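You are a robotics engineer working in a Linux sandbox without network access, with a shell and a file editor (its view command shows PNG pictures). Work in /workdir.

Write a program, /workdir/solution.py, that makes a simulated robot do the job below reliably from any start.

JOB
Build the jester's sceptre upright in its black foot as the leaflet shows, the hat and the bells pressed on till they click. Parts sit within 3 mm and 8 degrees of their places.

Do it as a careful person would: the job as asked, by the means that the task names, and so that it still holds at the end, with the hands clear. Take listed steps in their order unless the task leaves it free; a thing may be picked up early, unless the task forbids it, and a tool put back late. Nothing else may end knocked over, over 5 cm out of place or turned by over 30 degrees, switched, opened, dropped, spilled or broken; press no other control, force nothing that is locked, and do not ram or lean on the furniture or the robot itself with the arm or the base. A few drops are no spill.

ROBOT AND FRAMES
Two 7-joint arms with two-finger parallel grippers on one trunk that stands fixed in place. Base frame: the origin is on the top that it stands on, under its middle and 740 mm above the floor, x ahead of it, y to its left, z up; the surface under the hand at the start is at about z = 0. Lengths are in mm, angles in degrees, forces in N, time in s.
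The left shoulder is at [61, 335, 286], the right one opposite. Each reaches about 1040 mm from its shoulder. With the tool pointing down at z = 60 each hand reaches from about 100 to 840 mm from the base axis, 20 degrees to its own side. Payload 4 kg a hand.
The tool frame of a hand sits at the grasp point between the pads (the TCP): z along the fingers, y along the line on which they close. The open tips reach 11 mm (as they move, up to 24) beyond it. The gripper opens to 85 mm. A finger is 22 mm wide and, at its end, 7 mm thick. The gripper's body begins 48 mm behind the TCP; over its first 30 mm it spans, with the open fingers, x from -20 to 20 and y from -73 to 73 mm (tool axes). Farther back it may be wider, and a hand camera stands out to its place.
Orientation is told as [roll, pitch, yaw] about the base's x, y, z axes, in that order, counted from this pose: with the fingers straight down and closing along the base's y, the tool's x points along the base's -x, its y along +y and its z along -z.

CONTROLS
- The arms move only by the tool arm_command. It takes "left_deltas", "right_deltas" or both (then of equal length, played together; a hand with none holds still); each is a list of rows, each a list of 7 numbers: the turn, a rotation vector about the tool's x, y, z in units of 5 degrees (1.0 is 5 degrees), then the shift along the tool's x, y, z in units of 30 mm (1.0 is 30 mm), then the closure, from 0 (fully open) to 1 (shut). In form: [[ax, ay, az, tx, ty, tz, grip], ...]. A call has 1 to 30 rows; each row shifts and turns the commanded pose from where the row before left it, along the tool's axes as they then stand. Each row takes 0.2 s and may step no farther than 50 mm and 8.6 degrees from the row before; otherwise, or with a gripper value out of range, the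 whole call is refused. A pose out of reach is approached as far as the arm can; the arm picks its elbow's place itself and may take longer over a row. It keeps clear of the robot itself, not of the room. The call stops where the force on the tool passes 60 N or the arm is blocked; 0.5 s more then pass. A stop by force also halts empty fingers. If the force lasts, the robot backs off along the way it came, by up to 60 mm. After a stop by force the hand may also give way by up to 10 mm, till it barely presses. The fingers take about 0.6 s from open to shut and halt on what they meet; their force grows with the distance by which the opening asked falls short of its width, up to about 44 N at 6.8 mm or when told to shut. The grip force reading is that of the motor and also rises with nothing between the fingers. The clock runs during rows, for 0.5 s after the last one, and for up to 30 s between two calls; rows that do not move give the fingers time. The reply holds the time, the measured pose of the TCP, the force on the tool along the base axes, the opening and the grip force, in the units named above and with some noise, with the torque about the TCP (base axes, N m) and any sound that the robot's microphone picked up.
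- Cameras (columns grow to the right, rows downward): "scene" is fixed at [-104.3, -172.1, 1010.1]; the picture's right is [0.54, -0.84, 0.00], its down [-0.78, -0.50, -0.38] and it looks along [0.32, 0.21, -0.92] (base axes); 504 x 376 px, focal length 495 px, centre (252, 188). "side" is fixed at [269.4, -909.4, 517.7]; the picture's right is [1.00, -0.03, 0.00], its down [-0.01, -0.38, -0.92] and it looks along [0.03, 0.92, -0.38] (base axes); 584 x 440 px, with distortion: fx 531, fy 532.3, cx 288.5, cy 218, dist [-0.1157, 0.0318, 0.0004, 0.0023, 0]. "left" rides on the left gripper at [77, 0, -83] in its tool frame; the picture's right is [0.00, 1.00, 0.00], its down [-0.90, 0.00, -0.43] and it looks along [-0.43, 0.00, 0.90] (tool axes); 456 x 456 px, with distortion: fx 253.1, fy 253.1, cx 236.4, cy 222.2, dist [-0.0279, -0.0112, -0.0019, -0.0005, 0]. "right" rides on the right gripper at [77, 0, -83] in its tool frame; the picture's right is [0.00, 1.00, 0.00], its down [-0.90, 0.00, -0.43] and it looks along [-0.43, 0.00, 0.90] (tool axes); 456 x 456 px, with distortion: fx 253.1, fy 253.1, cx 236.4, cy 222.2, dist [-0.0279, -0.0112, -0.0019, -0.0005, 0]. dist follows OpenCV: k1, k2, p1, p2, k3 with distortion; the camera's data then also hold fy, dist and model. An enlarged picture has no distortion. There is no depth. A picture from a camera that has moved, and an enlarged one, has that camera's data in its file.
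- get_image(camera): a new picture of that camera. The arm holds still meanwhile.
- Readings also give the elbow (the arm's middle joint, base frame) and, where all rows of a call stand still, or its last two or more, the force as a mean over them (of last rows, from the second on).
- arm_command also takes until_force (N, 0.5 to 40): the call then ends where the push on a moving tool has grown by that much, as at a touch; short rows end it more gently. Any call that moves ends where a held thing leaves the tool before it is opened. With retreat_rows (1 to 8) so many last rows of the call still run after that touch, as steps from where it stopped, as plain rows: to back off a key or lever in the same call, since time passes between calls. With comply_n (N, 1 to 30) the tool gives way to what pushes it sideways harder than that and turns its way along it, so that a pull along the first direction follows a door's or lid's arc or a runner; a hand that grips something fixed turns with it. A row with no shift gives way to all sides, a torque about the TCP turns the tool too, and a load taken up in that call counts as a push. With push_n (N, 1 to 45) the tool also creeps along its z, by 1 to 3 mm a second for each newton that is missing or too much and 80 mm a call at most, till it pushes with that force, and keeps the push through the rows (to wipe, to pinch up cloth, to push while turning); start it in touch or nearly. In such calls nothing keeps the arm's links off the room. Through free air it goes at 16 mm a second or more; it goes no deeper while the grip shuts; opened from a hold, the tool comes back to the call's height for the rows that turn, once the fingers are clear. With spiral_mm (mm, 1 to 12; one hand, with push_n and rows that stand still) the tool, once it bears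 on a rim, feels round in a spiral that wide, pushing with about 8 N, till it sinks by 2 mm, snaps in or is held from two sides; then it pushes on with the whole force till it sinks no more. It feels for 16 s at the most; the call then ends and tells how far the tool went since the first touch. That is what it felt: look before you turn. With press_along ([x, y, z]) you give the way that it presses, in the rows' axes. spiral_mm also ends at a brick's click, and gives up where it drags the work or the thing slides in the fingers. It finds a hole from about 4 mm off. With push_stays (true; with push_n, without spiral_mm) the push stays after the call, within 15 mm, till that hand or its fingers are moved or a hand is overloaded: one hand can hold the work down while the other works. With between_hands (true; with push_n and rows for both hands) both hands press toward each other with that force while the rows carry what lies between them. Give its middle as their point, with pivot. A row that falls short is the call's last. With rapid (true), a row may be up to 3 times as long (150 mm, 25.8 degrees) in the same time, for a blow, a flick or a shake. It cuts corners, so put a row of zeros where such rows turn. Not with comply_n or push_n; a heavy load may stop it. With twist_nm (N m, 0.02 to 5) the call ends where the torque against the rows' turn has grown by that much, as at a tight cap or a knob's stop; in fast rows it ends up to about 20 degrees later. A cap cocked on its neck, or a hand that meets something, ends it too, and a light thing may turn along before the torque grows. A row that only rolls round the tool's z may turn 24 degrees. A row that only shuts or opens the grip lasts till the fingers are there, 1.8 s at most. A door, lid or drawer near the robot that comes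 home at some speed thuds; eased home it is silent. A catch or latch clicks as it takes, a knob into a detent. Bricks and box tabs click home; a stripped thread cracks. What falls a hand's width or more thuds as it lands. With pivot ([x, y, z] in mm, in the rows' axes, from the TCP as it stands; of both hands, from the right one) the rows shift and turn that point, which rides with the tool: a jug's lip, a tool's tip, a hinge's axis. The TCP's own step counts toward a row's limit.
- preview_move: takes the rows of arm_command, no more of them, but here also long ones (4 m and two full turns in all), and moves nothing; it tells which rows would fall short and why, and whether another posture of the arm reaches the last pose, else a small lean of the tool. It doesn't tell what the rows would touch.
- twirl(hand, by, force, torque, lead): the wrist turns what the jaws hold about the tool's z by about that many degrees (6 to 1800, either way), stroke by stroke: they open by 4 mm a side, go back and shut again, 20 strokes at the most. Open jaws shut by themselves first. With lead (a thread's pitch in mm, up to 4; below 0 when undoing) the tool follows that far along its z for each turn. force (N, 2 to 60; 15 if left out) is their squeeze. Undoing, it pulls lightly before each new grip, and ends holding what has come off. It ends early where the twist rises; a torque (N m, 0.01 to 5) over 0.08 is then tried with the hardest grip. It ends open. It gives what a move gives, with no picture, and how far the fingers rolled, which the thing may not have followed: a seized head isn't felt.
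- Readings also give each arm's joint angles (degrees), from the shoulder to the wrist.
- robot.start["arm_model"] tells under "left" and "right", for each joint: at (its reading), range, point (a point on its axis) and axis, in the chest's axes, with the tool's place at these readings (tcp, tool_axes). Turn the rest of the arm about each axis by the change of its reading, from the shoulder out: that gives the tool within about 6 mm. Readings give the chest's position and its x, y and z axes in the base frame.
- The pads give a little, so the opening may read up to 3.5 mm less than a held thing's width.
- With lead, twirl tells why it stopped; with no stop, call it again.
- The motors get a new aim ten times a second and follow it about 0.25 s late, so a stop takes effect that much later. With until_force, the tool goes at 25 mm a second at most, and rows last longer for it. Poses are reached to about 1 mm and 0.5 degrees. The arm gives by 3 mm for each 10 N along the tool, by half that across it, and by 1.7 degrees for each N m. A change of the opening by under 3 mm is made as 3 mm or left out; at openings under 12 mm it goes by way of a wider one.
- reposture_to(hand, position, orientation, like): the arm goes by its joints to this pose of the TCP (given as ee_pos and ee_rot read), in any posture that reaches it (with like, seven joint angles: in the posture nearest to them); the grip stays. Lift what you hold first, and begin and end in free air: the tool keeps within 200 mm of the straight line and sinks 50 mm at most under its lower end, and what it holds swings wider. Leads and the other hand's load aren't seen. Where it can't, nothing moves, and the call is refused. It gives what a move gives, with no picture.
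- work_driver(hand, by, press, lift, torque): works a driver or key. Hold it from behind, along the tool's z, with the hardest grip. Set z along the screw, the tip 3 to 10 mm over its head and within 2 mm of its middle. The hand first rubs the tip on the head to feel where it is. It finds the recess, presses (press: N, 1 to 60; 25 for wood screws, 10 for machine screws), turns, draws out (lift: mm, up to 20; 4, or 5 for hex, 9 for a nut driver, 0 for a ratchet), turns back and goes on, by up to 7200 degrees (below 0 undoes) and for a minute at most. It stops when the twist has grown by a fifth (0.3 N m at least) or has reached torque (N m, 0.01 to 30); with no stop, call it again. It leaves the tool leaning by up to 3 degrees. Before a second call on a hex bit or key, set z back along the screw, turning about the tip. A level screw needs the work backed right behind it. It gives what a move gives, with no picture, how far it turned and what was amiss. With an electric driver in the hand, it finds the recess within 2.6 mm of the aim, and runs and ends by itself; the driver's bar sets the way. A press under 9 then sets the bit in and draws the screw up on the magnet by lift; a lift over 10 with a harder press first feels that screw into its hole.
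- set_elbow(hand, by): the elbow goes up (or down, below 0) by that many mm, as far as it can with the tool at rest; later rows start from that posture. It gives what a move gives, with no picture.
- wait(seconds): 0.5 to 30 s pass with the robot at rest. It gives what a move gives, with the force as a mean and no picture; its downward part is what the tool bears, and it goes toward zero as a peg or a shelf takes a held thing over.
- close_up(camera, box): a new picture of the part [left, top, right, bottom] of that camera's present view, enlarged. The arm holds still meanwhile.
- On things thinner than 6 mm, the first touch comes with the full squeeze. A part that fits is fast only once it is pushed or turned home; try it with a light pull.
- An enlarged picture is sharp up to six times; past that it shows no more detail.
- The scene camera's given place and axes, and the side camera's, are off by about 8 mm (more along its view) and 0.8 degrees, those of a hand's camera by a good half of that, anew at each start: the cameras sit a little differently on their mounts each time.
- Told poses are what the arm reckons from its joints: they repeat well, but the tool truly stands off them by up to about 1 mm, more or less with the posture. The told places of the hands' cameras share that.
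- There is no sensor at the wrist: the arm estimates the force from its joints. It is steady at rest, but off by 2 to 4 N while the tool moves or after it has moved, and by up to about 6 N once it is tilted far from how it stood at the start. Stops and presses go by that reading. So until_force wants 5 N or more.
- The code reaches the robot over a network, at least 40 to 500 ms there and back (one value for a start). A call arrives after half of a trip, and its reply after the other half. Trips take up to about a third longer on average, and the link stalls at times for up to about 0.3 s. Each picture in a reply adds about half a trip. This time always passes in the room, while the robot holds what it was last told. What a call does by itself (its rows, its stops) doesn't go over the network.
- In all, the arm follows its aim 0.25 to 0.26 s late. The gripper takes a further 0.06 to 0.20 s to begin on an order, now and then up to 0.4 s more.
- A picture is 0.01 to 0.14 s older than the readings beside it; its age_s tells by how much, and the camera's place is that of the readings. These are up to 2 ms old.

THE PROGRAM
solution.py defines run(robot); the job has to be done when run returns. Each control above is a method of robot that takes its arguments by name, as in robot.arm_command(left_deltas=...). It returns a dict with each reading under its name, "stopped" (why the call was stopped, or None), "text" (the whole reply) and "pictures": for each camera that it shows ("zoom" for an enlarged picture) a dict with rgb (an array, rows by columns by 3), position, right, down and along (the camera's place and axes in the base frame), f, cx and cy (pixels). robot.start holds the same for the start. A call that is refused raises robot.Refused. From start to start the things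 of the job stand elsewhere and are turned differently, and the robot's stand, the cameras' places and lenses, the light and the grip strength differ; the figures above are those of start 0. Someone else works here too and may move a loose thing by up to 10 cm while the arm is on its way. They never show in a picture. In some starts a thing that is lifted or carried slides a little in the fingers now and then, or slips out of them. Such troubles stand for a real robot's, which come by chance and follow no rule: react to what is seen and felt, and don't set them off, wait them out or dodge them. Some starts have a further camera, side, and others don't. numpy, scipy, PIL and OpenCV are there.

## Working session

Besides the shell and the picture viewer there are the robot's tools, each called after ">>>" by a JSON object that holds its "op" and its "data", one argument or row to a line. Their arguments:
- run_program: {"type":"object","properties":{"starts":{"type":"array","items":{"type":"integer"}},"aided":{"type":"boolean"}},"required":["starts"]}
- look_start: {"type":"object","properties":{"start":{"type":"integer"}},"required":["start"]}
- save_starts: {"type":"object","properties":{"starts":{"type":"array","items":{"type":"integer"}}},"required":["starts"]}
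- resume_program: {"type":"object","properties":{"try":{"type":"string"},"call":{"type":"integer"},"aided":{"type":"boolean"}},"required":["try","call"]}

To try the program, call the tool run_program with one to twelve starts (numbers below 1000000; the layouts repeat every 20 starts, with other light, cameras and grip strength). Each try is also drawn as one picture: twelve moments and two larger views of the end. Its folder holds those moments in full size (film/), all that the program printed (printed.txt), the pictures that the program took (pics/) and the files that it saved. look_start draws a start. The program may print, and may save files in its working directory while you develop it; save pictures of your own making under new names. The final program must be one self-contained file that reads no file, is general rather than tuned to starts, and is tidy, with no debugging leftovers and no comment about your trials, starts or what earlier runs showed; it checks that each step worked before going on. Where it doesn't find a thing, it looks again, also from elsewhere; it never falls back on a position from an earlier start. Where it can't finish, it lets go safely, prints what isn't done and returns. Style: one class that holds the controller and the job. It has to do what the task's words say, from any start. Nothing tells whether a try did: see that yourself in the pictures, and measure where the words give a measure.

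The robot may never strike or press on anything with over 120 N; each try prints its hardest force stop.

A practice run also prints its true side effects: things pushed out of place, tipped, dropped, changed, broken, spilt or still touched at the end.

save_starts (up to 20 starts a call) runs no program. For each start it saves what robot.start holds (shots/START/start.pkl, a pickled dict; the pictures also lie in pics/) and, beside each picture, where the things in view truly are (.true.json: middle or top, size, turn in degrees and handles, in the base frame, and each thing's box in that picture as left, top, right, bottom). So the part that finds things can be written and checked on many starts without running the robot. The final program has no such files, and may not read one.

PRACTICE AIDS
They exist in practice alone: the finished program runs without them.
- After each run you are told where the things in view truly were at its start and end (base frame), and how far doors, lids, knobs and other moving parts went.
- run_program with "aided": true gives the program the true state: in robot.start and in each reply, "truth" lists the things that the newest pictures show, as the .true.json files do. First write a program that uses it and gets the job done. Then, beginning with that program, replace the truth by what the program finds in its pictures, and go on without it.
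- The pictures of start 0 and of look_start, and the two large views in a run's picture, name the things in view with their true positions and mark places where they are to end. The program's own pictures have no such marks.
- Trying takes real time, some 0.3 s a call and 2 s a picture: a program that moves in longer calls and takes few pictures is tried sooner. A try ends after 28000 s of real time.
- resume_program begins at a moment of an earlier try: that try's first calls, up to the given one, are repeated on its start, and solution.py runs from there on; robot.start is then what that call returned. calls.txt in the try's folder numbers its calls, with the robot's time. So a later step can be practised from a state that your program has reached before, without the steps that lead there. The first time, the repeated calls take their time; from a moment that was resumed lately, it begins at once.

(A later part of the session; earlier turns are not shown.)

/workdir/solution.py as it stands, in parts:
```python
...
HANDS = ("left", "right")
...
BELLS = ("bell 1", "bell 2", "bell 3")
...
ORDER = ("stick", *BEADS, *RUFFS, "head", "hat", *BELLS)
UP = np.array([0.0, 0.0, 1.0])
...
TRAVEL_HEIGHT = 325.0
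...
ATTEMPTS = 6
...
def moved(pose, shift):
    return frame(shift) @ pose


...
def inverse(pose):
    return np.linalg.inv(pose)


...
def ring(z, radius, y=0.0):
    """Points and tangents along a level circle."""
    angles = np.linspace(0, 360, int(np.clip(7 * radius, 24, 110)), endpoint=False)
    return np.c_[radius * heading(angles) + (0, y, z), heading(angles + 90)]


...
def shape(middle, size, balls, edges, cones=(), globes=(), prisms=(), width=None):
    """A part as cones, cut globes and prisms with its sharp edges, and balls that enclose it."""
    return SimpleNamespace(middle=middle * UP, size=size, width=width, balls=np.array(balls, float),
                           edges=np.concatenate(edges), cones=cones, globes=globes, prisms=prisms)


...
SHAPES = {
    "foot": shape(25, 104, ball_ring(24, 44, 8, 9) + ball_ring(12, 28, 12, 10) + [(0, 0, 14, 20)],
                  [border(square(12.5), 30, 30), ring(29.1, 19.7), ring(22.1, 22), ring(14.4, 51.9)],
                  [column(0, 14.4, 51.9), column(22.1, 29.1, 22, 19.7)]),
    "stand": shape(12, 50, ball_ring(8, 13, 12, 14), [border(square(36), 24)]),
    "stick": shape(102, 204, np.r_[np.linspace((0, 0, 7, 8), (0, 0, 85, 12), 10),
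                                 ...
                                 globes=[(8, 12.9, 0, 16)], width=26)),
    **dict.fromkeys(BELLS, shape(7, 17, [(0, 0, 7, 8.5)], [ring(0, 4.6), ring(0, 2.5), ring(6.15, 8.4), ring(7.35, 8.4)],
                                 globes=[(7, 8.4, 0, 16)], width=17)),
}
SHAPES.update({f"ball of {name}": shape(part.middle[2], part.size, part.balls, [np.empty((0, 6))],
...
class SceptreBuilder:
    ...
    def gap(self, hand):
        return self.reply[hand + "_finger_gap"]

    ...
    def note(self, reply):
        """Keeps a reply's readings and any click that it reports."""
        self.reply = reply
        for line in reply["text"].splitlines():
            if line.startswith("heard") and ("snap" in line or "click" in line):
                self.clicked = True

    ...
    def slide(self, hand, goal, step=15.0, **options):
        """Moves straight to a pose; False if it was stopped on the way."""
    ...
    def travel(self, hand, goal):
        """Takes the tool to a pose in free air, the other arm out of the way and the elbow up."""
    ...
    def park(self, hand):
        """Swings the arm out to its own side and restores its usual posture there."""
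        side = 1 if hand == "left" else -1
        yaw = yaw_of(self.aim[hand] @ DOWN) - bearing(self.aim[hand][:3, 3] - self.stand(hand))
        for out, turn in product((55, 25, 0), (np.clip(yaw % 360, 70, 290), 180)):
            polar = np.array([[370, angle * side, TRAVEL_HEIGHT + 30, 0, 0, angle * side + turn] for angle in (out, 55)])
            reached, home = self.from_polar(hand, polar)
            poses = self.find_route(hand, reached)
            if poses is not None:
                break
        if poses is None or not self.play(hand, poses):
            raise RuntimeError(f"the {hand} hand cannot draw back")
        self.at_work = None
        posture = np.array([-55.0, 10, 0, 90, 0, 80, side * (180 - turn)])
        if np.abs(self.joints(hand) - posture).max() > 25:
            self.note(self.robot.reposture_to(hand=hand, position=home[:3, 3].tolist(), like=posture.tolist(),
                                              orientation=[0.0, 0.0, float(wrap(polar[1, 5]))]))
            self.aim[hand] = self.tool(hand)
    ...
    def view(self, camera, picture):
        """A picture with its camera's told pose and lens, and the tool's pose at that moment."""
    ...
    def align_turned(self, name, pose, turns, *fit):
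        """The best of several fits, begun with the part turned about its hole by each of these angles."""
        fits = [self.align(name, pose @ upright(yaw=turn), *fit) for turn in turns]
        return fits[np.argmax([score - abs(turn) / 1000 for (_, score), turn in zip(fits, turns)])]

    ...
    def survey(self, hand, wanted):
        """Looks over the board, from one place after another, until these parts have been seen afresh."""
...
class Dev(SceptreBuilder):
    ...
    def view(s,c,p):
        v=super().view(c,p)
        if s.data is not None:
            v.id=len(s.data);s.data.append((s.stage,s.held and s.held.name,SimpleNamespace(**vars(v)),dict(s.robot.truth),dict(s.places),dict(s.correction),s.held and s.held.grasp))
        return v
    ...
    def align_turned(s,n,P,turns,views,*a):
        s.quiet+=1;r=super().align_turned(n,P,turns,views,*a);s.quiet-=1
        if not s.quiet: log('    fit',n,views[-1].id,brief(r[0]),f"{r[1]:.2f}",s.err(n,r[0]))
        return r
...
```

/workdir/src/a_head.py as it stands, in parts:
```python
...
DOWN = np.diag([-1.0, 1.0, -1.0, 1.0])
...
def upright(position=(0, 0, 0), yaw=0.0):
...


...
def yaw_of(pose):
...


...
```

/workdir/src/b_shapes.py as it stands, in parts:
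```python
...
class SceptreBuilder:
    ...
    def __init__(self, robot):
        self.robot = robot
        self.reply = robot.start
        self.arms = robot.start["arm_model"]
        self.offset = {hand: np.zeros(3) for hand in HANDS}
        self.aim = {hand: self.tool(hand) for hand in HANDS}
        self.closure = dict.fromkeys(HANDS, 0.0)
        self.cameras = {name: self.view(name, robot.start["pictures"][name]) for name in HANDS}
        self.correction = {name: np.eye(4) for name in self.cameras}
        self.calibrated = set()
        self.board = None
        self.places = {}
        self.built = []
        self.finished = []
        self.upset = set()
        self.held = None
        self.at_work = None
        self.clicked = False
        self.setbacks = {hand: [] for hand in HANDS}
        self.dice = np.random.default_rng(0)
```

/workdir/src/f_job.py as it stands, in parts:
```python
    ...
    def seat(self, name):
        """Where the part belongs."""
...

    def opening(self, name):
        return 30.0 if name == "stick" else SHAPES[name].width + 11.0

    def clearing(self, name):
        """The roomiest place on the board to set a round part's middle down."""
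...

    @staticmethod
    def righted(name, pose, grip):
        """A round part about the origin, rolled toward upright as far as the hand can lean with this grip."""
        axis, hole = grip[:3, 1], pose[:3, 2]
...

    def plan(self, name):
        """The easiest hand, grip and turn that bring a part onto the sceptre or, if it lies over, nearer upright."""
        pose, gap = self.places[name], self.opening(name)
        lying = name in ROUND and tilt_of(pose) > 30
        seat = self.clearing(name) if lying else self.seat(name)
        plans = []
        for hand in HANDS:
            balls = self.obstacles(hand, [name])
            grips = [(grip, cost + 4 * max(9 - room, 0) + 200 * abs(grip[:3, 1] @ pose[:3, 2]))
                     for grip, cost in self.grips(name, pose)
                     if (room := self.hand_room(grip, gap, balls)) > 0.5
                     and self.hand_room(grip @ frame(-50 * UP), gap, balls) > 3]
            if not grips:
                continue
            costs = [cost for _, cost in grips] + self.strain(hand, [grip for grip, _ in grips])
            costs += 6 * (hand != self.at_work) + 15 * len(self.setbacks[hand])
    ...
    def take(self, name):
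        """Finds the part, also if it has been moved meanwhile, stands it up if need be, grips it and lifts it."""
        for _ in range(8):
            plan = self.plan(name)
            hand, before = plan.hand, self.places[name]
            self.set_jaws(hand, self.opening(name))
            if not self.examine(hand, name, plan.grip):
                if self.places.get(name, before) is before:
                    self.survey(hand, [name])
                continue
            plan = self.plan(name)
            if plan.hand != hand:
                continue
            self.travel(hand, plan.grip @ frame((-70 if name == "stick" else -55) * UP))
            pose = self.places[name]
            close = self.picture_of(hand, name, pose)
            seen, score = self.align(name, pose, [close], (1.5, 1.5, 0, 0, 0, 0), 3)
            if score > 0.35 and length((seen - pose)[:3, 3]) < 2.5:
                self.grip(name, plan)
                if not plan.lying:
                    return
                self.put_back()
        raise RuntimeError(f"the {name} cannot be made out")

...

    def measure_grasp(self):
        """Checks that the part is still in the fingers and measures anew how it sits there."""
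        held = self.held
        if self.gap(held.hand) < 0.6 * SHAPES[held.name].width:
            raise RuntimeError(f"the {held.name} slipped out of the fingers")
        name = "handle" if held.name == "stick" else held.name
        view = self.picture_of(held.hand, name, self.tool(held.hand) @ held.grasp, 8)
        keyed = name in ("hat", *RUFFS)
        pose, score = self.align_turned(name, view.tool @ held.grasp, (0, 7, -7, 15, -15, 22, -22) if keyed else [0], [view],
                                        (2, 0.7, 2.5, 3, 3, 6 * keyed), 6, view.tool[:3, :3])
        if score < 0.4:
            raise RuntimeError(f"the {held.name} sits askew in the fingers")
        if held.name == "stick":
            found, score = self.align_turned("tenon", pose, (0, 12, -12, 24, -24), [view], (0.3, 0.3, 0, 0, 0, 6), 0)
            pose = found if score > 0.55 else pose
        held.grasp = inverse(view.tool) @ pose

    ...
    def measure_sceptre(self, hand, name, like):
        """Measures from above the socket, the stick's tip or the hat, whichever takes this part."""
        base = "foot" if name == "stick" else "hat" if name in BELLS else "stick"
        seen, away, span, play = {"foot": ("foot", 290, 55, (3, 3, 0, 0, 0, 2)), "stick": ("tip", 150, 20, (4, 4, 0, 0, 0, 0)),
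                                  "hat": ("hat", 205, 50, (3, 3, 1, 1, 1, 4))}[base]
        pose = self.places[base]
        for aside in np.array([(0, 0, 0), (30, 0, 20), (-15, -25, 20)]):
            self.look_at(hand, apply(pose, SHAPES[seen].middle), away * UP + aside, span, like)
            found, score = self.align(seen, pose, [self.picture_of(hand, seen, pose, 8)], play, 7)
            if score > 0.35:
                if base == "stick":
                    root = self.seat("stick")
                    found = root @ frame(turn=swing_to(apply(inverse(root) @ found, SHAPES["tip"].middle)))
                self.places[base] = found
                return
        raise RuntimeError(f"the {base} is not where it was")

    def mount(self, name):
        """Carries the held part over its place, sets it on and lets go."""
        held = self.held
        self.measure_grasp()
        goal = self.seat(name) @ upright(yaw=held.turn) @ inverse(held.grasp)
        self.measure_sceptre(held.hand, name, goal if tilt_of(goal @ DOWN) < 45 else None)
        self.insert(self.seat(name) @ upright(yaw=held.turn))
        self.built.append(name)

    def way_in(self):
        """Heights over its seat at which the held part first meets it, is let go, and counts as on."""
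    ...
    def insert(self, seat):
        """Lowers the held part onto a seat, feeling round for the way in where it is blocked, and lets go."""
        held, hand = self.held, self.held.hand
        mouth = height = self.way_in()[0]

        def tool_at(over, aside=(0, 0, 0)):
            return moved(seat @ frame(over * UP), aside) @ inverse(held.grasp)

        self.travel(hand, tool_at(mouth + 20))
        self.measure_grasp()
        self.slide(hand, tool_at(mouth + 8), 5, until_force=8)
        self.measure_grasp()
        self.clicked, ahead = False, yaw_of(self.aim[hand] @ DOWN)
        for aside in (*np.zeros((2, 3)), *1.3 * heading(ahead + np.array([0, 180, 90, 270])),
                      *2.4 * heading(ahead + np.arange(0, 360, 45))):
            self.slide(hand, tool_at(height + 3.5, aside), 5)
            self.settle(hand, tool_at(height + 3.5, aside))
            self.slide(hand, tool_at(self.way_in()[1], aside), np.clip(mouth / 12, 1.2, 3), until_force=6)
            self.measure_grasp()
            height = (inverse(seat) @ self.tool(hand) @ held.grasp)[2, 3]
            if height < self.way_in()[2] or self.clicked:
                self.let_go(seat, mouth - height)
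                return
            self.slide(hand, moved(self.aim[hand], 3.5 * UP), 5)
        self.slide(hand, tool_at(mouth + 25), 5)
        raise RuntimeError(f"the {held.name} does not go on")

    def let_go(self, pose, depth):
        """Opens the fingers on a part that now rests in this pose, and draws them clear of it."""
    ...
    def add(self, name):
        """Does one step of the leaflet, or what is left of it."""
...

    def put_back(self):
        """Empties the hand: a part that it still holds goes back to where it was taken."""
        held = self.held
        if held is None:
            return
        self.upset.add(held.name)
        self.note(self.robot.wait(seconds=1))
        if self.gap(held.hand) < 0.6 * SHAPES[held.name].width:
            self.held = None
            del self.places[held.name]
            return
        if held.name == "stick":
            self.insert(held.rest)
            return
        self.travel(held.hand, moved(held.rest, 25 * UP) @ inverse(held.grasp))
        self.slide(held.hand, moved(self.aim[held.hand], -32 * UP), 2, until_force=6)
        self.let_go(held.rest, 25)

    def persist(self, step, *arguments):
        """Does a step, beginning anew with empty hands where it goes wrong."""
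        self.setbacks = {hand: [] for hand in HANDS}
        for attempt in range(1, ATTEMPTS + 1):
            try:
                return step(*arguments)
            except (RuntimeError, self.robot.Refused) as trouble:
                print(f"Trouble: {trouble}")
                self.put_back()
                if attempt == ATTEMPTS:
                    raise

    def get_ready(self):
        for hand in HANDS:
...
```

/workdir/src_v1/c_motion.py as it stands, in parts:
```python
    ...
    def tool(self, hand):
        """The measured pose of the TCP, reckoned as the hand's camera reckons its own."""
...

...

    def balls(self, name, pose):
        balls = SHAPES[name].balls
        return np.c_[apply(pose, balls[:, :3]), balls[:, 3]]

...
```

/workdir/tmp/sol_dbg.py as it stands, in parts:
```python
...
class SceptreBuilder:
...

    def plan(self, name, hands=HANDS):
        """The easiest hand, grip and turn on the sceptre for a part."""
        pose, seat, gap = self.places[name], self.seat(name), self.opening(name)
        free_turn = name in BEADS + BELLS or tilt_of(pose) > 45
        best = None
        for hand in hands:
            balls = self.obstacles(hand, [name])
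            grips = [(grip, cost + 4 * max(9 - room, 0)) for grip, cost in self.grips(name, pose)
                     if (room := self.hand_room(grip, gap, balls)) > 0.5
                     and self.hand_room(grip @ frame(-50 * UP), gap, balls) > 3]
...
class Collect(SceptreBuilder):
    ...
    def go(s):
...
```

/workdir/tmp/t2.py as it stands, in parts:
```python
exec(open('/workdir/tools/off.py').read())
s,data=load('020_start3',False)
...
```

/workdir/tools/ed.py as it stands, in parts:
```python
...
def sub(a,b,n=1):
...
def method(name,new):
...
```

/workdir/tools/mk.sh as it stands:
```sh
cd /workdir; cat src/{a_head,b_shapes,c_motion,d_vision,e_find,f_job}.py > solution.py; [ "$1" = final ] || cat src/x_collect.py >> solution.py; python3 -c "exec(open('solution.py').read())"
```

```bash
cd /workdir; grep -n "add #.* bell" runs/021_start3/log.txt | head -3; awk '/add #.* bell 2/{c++} c==1' runs/021_start3/log.txt | uniq | cut -c1-150 | head -40; echo ......;  awk '/add #.* bell 1/{c=1} /add #.* bell 2/{c=0} c==1' runs/021_start3/log.txt | grep -v "ball of" | cut -c1-150 | head -60
```

```text
78: add #147 bell 1
151: add #402 bell 2
207:FAIL add #599 the bell 2 cannot be made out
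 add #402 bell 2
  examine #403 right bell 2 (297.1,-79.4,38.4 y-30.0 t172.0)
    fit bell 2 76 (296.8,-78.7,11.3 y-0.0 t0.0) 0.96 err [ 1.  -0.7 -0.1] y-0 T152
    fit ball of bell 2 80 (296.8,-78.7,12.3 y-0.0 t0.0) 0.34 
    fit ball of bell 2 80 (296.8,-78.7,12.3 y-0.0 t0.0) 0.33 
    fit bell 2 80 (298.4,-81.0,25.7 y2.5 t152.5) 0.36 err [ 0.9 -0.3  1.1] y0 T152
    fit bell 2 76 (298.5,-81.4,25.7 y2.5 t152.5) 0.59 err [ 1.  -0.7  1. ] y0 T152
  examine #424 left bell 2 (297.3,-78.9,39.9 y-27.5 t172.0)
  park #424 right
    fit bell 2 82 (299.2,-83.0,25.6 y2.5 t152.5) 0.56 err [ 1.6 -2.3  1. ] y0 T152
    fit ball of bell 2 86 (299.2,-83.0,25.0 y2.5 t152.5) 0.71 
    fit bell 2 86 (298.7,-83.0,25.1 y-1.2 t154.7) 0.51 err [ 1.6 -2.3  0.3] y0 T152
    fit bell 2 82 (298.7,-83.0,25.1 y-1.2 t154.7) 0.70 err [ 1.6 -2.3  0.4] y0 T152
  examine #448 right bell 2 (297.9,-80.6,39.2 y-31.2 t172.0)
  park #448 left
    fit bell 2 88 (298.2,-81.3,25.2 y-1.2 t154.7) 0.65 err [ 1.1 -0.6  0.5] y0 T152
    fit ball of bell 2 92 (298.2,-81.3,26.2 y-1.2 t154.7) 0.42 
    fit bell 2 92 (298.3,-81.1,26.0 y1.0 t154.2) 0.40 err [ 1.1 -0.4  1.3] y-0 T152
    fit bell 2 88 (298.3,-81.3,26.0 y1.0 t154.2) 0.63 err [ 1.1 -0.6  1.2] y-0 T152
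  examine #472 left bell 2 (297.4,-78.8,40.1 y-29.0 t172.0)
  park #472 right
    fit bell 2 94 (298.7,-82.8,25.9 y1.0 t154.2) 0.70 err [ 1.5 -2.1  1.2] y-0 T152
    fit ball of bell 2 98 (298.7,-82.8,24.9 y1.0 t154.2) 0.61 
    fit bell 2 98 (298.7,-82.8,24.9 y-0.5 t153.9) 0.44 err [ 1.5 -2.   0.2] y0 T152
    fit bell 2 94 (298.7,-82.9,25.0 y-0.5 t153.9) 0.66 err [ 1.5 -2.1  0.2] y0 T152
  examine #497 right bell 2 (297.8,-80.4,39.1 y-30.5 t172.0)
  park #497 left
    fit bell 2 100 (298.0,-81.4,25.0 y-0.5 t153.9) 0.62 err [ 0.9 -0.6  0.3] y0 T152
    fit ball of bell 2 104 (298.0,-81.4,25.5 y-0.5 t153.9) 0.34 
    fit bell 2 104 (298.3,-81.0,25.6 y6.1 t155.6) 0.34 err [ 0.9 -0.6  0.8] y-0 T152
    fit bell 2 100 (298.3,-81.0,25.6 y6.1 t155.6) 0.65 err [ 0.9 -0.6  0.8] y-0 T152
  examine #521 left bell 2 (297.2,-78.9,39.7 y-23.9 t172.0)
  park #521 right
    fit bell 2 106 (298.9,-82.3,25.6 y6.1 t155.6) 0.63 err [ 1.5 -1.9  0.8] y-0 T152
    fit ball of bell 2 110 (298.9,-82.3,25.1 y6.1 t155.6) 0.57 
    fit bell 2 110 (298.8,-82.8,24.9 y1.7 t151.7) 0.41 err [ 1.5 -1.9  0.3] y-0 T152
    fit bell 2 106 (298.8,-82.9,24.9 y1.7 t151.7) 0.59 err [ 1.5 -2.   0.3] y-0 T152
  examine #548 right bell 2 (297.8,-80.2,39.1 y-28.3 t172.0)
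  park #548 left
    fit bell 2 112 (298.4,-81.5,24.8 y1.7 t151.7) 0.57 err [ 1.1 -0.6  0.2] y-0 T152
......
 add #147 bell 1
  examine #148 left bell 1 (440.3,-163.6,39.0 y45.0 t164.0)
    fit bell 1 29 (440.7,-161.1,11.3 y-0.0 t0.0) 0.75 err [ 0.2 -1.  -0.8] y-0 T103
    fit bell 1 33 (447.6,-162.1,21.0 y1.7 t104.8) 0.50 err [ 0.4 -1.2  0.1] y0 T103
    fit bell 1 29 (447.5,-161.8,21.0 y1.7 t104.8) 0.63 err [ 0.3 -1.   0.1] y0 T103
  examine #173 right bell 1 (440.4,-161.5,39.6 y46.7 t172.0)
  park #173 left
    locate bell 1 34 (439.6,-160.1,11.0 y0.0 t0.0) err [-0.9  0.  -1.1] y0 T103
    fit bell 1 35 (439.9,-160.1,11.4 y-0.0 t0.0) 0.76 err [-0.6 -0.  -0.7] y-0 T103
    fit bell 1 39 (446.9,-160.5,21.5 y-0.6 t104.6) 0.41 err [-0.3  0.3  0.7] y-0 T103
    fit bell 1 35 (446.6,-160.8,21.5 y-0.6 t104.6) 0.57 err [-0.6 -0.1  0.7] y-0 T103
  examine #198 left bell 1 (437.9,-162.2,40.9 y-135.6 t156.0)
  park #198 right
    locate bell 1 40 (441.1,-162.0,11.0 y-0.0 t0.0) err [ 0.6 -1.9 -1.1] y-0 T103
    locate bell 3 40 (378.3,-58.3,11.0 y0.0 t0.0) err [-0.1 -1.1 -1.2] y0 T120
    fit bell 1 41 (440.9,-161.5,11.3 y-0.0 t0.0) 0.82 err [ 0.5 -1.4 -0.8] y-0 T103
    fit bell 1 45 (447.7,-162.2,20.7 y-1.1 t103.9) 0.49 err [ 0.5 -1.4 -0.1] y-0 T103
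    fit bell 1 41 (447.7,-162.2,20.7 y-1.1 t103.9) 0.61 err [ 0.5 -1.4 -0.1] y-0 T103
    fit bell 1 46 (447.7,-161.6,20.7 y-1.1 t103.9) 0.58 err [ 0.5 -0.7 -0.1] y-0 T103
  grip #231 bell 1  left 254 -10 [ 622.  -52.   40.   17.  -17. -136.]
  put_back #239
  let_go #243 (279.5,206.8,16.5 y30.8 t65.0) 25 (279.6,206.1,21.2 y31.0 t65.0) 16.8
  examine #245 right bell 1 (273.5,209.1,38.7 y14.2 t180.0)
  park #245 left
    locate bell 1 47 (264.3,211.4,11.0 y0.0 t0.0) err [ 1.1 -0.2 -1.3] y0 T120
    fit bell 1 48 (264.2,211.7,11.4 y-0.0 t0.0) 0.78 err [ 1.1  0.2 -0.8] y-0 T120
    fit bell 1 52 (268.7,207.8,23.2 y0.7 t121.9) 0.44 err [1.2 0.2 0.3] y-0 T120
    fit bell 1 48 (268.7,207.8,23.2 y0.7 t121.9) 0.51 err [1.1 0.2 0.3] y-0 T120
    fit bell 1 53 (268.5,207.6,23.2 y0.7 t121.9) 0.72 err [ 0.9 -0.1  0.3] y-0 T120
  grip #275 bell 1  right 48 15 [579.  69.  39.   0.   0. -44.]
  put_back #284
  let_go #289 (279.1,206.3,16.2 y12.9 t61.9) 25 (279.6,206.8,19.3 y13.2 t61.7) 16.8
  examine #291 right bell 1 (273.5,209.1,38.7 y32.1 t180.0)
    locate bell 1 54 (273.9,205.6,11.0 y0.0 t0.0) err [ 1.5 -0.4 -1.8] y0 T61
    fit bell 1 55 (273.4,205.9,11.3 y-0.0 t0.0) 0.92 err [ 1.  -0.1 -1.5] y-0 T61
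    fit bell 1 59 (279.8,205.4,16.6 y1.2 t65.1) 0.35 err [ 1.  -0.  -0.2] y0 T61
    fit bell 1 55 (279.8,205.4,16.6 y1.2 t65.1) 0.65 err [ 1.  -0.  -0.3] y0 T61
    fit bell 1 60 (279.6,204.6,16.6 y1.2 t65.1) 0.73 err [ 0.8 -0.8 -0.3] y0 T61
  grip #317 bell 1  right 60 -30 [577.  68.  39.   0.   0.   1.]
  put_back #320
  let_go #325 (273.7,208.2,12.6 y-25.5 t7.5) 25 (273.8,208.8,15.6 y-25.6 t7.4) 16.8
  examine #327 right bell 1 (273.5,209.1,38.7 y-109.5 t180.0)
    fit bell 1 62 (271.6,206.1,12.1 y-25.5 t7.5) 0.98 err [ 0.4 -0.1  0.6] y0 T0
    fit bell 1 66 (271.4,206.9,11.2 y-0.0 t0.6) 0.53 err [ 0.4 -0.1 -0.3] y-0 T0
    fit bell 1 62 (271.4,206.9,11.1 y-0.0 t0.6) 1.00 err [ 0.4 -0.1 -0.4] y-0 T0
    fit bell 1 67 (271.8,207.1,11.1 y-0.0 t0.6) 0.80 err [ 0.8  0.  -0.4] y-0 T0
  grip #362 bell 1  right 7 0 [577.  69.  37.   0.   0. -60.]
    fit bell 1 68 (271.2,206.6,70.9 y0.1 t0.3) 0.89 err [ 1.2 -0.4 -0.6] y0 T0
  measure_sceptre #367 right bell 1 (298.8,28.8,282.0 y75.5 t179.8)
    fit hat 69 (298.6,29.9,211.2 y-0.4 t0.3) 0.85 err [ 0.6 -0.1  0.2] y-0 T0
  insert #370 (298.8,29.9,255.2 y0.0 t0.0)
    fit bell 1 70 (299.4,30.1,280.7 y0.1 t0.2) 0.79 err [0.4 0.1 0.2] y-0 T0
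    fit bell 1 71 (299.6,30.4,268.6 y0.1 t0.3) 0.82 err [ 0.6 -0.6  0.1] y-0 T0
    fit bell 1 72 (298.6,29.9,256.5 y0.1 t0.4) 0.78 err [ 0.6 -0.2 -0. ] y-0 T0
  let_go #380 (298.8,29.9,255.2 y0.0 t0.0) 4.2 (298.6,29.9,256.5 y-0.0 t0.4) 16.4
  inspect #382 bell 1
    fit bell 1 73 (298.8,29.5,255.6 y-0.0 t0.1) 0.79 err [ 0.8 -0.5 -0.9] y-0 T0
  press #383 bell 1
   ! 399 arm_command heard: snap
  inspect #401 bell 1
```

```bash
cd /workdir && export OMP_NUM_THREADS=1 OPENBLAS_NUM_THREADS=1 && cat > tmp/e5.py <<'EOF'
import sys;sys.path.insert(0,'/workdir/tools')
from ed import *
sub('''    def plan(self, name):
''','''    def plan(self, name, hands=HANDS):
''')
sub('''        plans = []
        for hand in HANDS:
''','''        plans = []
        for hand in hands:
''')
sub('''        for _ in range(8):
            plan = self.plan(name)
''','''        hands = HANDS
        for _ in range(8):
            plan = self.plan(name, hands)
''')
sub('''                    self.survey(hand, [name])
                continue
            plan = self.plan(name)
            if plan.hand != hand:
                continue
''','''                    self.survey(hand, [name])
                hands = HANDS
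                continue
            plan, hands = self.plan(name, hands), HANDS
            if plan.hand != hand:
                hands = [plan.hand]
                continue
''')
method('put_back','''
    def put_back(self):
        """Empties the hand: its part goes to its resting place or, should that fail, to a free one next time."""
        held = self.held
        if held is None:
            return
        self.upset.add(held.name)
        self.note(self.robot.wait(seconds=1))
        if self.has_lost_part():
            self.held = None
            del self.places[held.name]
        elif held.name == "stick":
            self.insert(held.rest)
        else:
            rest = held.rest
            held.rest = moved(rest, (self.clearing(held.name) - rest)[:3, 3] * (1, 1, 0))
            self.travel(held.hand, moved(rest, 25 * UP) @ inverse(held.grasp))
            self.slide(held.hand, moved(self.aim[held.hand], -34 * UP), 2, until_force=6)
            self.let_go(rest, 25)
''')
sub('''    def measure_grasp(self):
        """Checks that the part is still in the fingers and measures anew how it sits there."""
        held = self.held
        if self.gap(held.hand) < 0.6 * SHAPES[held.name].width:
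''','''    def has_lost_part(self):
        return self.gap(self.held.hand) < 0.6 * SHAPES[self.held.name].width

    def measure_grasp(self):
        """Checks that the part is still in the fingers and measures anew how it sits there."""
        held = self.held
        if self.has_lost_part():
''')
method('persist','''
    def persist(self, step, *arguments):
        """Does a step, beginning anew with empty hands where it goes wrong; False if it never works."""
        self.setbacks = {hand: [] for hand in HANDS}
        for _ in range(ATTEMPTS):
            try:
                self.put_back()
                step(*arguments)
                return True
            except (RuntimeError, self.robot.Refused) as trouble:
                print(f"Trouble: {trouble}")
        return False
''')
method('build','''
    def draw_back(self):
        if self.at_work:
            self.park(self.at_work)

    def build(self):
        done = self.persist(self.get_ready) and all(self.persist(self.add, name) for name in ORDER)
        clear = self.persist(self.draw_back)
        left_over = [name for name in ORDER if name not in self.finished] + ["clearing the hands"] * (not clear)
        print("The sceptre is built." if done and clear else "Not done: " + ", ".join(left_over))
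''')
# long lines
sub('''    **dict.fromkeys(BELLS, shape(7, 17, [(0, 0, 7, 8.5)], [ring(0, 4.6), ring(0, 2.5), ring(6.15, 8.4), ring(7.35, 8.4)],
''','''    **dict.fromkeys(BELLS, shape(7, 17, [(0, 0, 7, 8.5)],
                                 [ring(0, 4.6), ring(0, 2.5), ring(6.15, 8.4), ring(7.35, 8.4)],
''')
sub('''            polar = np.array([[370, angle * side, TRAVEL_HEIGHT + 30, 0, 0, angle * side + turn] for angle in (out, 55)])
''','''            polar = np.array([[370, angle, TRAVEL_HEIGHT + 30, 0, 0, angle + turn]
                              for angle in (out * side, 55 * side)])
''')
sub('''        pose, score = self.align_turned(name, view.tool @ held.grasp, (0, 7, -7, 15, -15, 22, -22) if keyed else [0], [view],
''','''        turns = (0, 7, -7, 15, -15, 22, -22) if keyed else [0]
        pose, score = self.align_turned(name, view.tool @ held.grasp, turns, [view],
''')
sub('''        seen, away, span, play = {"foot": ("foot", 290, 55, (3, 3, 0, 0, 0, 2)), "stick": ("tip", 150, 20, (4, 4, 0, 0, 0, 0)),
''','''        seen, away, span, play = {"foot": ("foot", 290, 55, (3, 3, 0, 0, 0, 2)),
                                  "stick": ("tip", 150, 20, (4, 4, 0, 0, 0, 0)),
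''')
EOF
grep -c "def draw_back" src/f_job.py; python3 tmp/e5.py && bash tools/mk.sh final && awk 'length>120{print FILENAME": "FNR}' solution.py; tail -42 solution.py
cat > tools/lint.py <<'EOF'
import ast,re,builtins
t=open('/workdir/solution.py').read();m=ast.parse(t)
C=[n for n in m.body if isinstance(n,ast.ClassDef)][0]
meth={f.name for f in C.body if isinstance(f,ast.FunctionDef)}
A=[n for n in ast.walk(C) if isinstance(n,ast.Attribute) and isinstance(n.value,ast.Name) and n.value.id=='self']
st={n.attr for n in A if isinstance(n.ctx,ast.Store)};ld={n.attr for n in A if isinstance(n.ctx,ast.Load)}
print('undefined attrs',ld-st-meth,'unused',(st|meth)-ld)
N=[n for n in ast.walk(m) if isinstance(n,ast.Name)]
L={n.id for n in N if isinstance(n.ctx,ast.Load)}
G={n.name for n in m.body if isinstance(n,(ast.FunctionDef,ast.ClassDef))}|{x.id for n in m.body if isinstance(n,ast.Assign) for x in n.targets}|{a.asname or a.name for n in m.body if isinstance(n,(ast.Import,ast.ImportFrom)) for a in n.names}
print('unused globals',G-L)
for f in [n for n in m.body+C.body if isinstance(n,ast.FunctionDef)]:
    S={n.id for n in ast.walk(f) if isinstance(n,ast.Name) and not isinstance(n.ctx,ast.Load)}|{n.arg for n in ast.walk(f) if isinstance(n,ast.arg)}|{n.name for n in ast.walk(f) if isinstance(n,ast.FunctionDef) and n is not f}
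    U={n.id for n in ast.walk(f) if isinstance(n,ast.Name) and isinstance(n.ctx,ast.Load)}
    a,b=U-S-G-set(dir(builtins)),S-U-{'_'}
    if a or b: print(f.name,'undefined',a,'unused',b)
EOF
python3 tools/lint.py
```

```text
0
            self.insert(held.rest)
        else:
            rest = held.rest
            held.rest = moved(rest, (self.clearing(held.name) - rest)[:3, 3] * (1, 1, 0))
            self.travel(held.hand, moved(rest, 25 * UP) @ inverse(held.grasp))
            self.slide(held.hand, moved(self.aim[held.hand], -34 * UP), 2, until_force=6)
            self.let_go(rest, 25)

    def persist(self, step, *arguments):
        """Does a step, beginning anew with empty hands where it goes wrong; False if it never works."""
        self.setbacks = {hand: [] for hand in HANDS}
        for _ in range(ATTEMPTS):
            try:
                self.put_back()
                step(*arguments)
                return True
            except (RuntimeError, self.robot.Refused) as trouble:
                print(f"Trouble: {trouble}")
        return False

    def get_ready(self):
        for hand in HANDS:
            self.park(hand)
        self.find_foot("right")
        self.survey("right", ["stick"])
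        for hand in HANDS:
            self.calibrate(hand)
        self.survey("right", ORDER)

    def draw_back(self):
        if self.at_work:
            self.park(self.at_work)

    def build(self):
        done = self.persist(self.get_ready) and all(self.persist(self.add, name) for name in ORDER)
        clear = self.persist(self.draw_back)
        left_over = [name for name in ORDER if name not in self.finished] + ["clearing the hands"] * (not clear)
        print("The sceptre is built." if done and clear else "Not done: " + ", ".join(left_over))


def run(robot):
    SceptreBuilder(robot).build()
undefined attrs set() unused {'__init__', 'build'}
unused globals set()
balls undefined set() unused {'self'}
opening undefined set() unused {'self'}
persist undefined {'trouble'} unused set()
```

```bash
cd /workdir && export OMP_NUM_THREADS=1 OPENBLAS_NUM_THREADS=1 && cat > tmp/e6.py <<'EOF'
import sys;sys.path.insert(0,'/workdir/tools')
from ed import *
sub('''        """Carries the held part over its place, sets it on and lets go."""
''','''        """Carries the held part over its place and sets it on; one that slips out there may be on as well."""
''')
sub('''        self.insert(self.seat(name) @ upright(yaw=held.turn))
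        self.built.append(name)
''','''        seat = self.seat(name) @ upright(yaw=held.turn)
        try:
            self.insert(seat)
        except RuntimeError as trouble:
            if not self.has_lost_part():
                raise
            print(f"Trouble: {trouble}")
            self.let_go(seat, max(self.way_in()[0] - self.height_over(seat), 0))
        self.built.append(name)

    def height_over(self, seat):
        return (inverse(seat) @ self.tool(self.held.hand) @ self.held.grasp)[2, 3]
''')
sub('''            height = (inverse(seat) @ self.tool(hand) @ held.grasp)[2, 3]
''','''            height = self.height_over(seat)
''')
sub('''        self.travel(hand, tool_at(mouth + 20))
''','''        self.clicked = False
        self.travel(hand, tool_at(mouth + 20))
''')
sub('''        self.clicked, ahead = False, yaw_of(self.aim[hand] @ DOWN)
''','''        ahead = yaw_of(self.aim[hand] @ DOWN)
''')
sub('''    def balls(self, name, pose):
''','''    @staticmethod
    def balls(name, pose):
''')
sub('''    def opening(self, name):
''','''    @staticmethod
    def opening(name):
''')
EOF
grep -c "def height_over" src/f_job.py; python3 tmp/e6.py && bash tools/mk.sh final && python3 tools/lint.py && bash tools/mk.sh && rm -rf src_v2 && cp -r src src_v2
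```

```text
0
undefined attrs set() unused {'build', '__init__'}
unused globals set()
mount undefined {'trouble'} unused set()
persist undefined {'trouble'} unused set()
```

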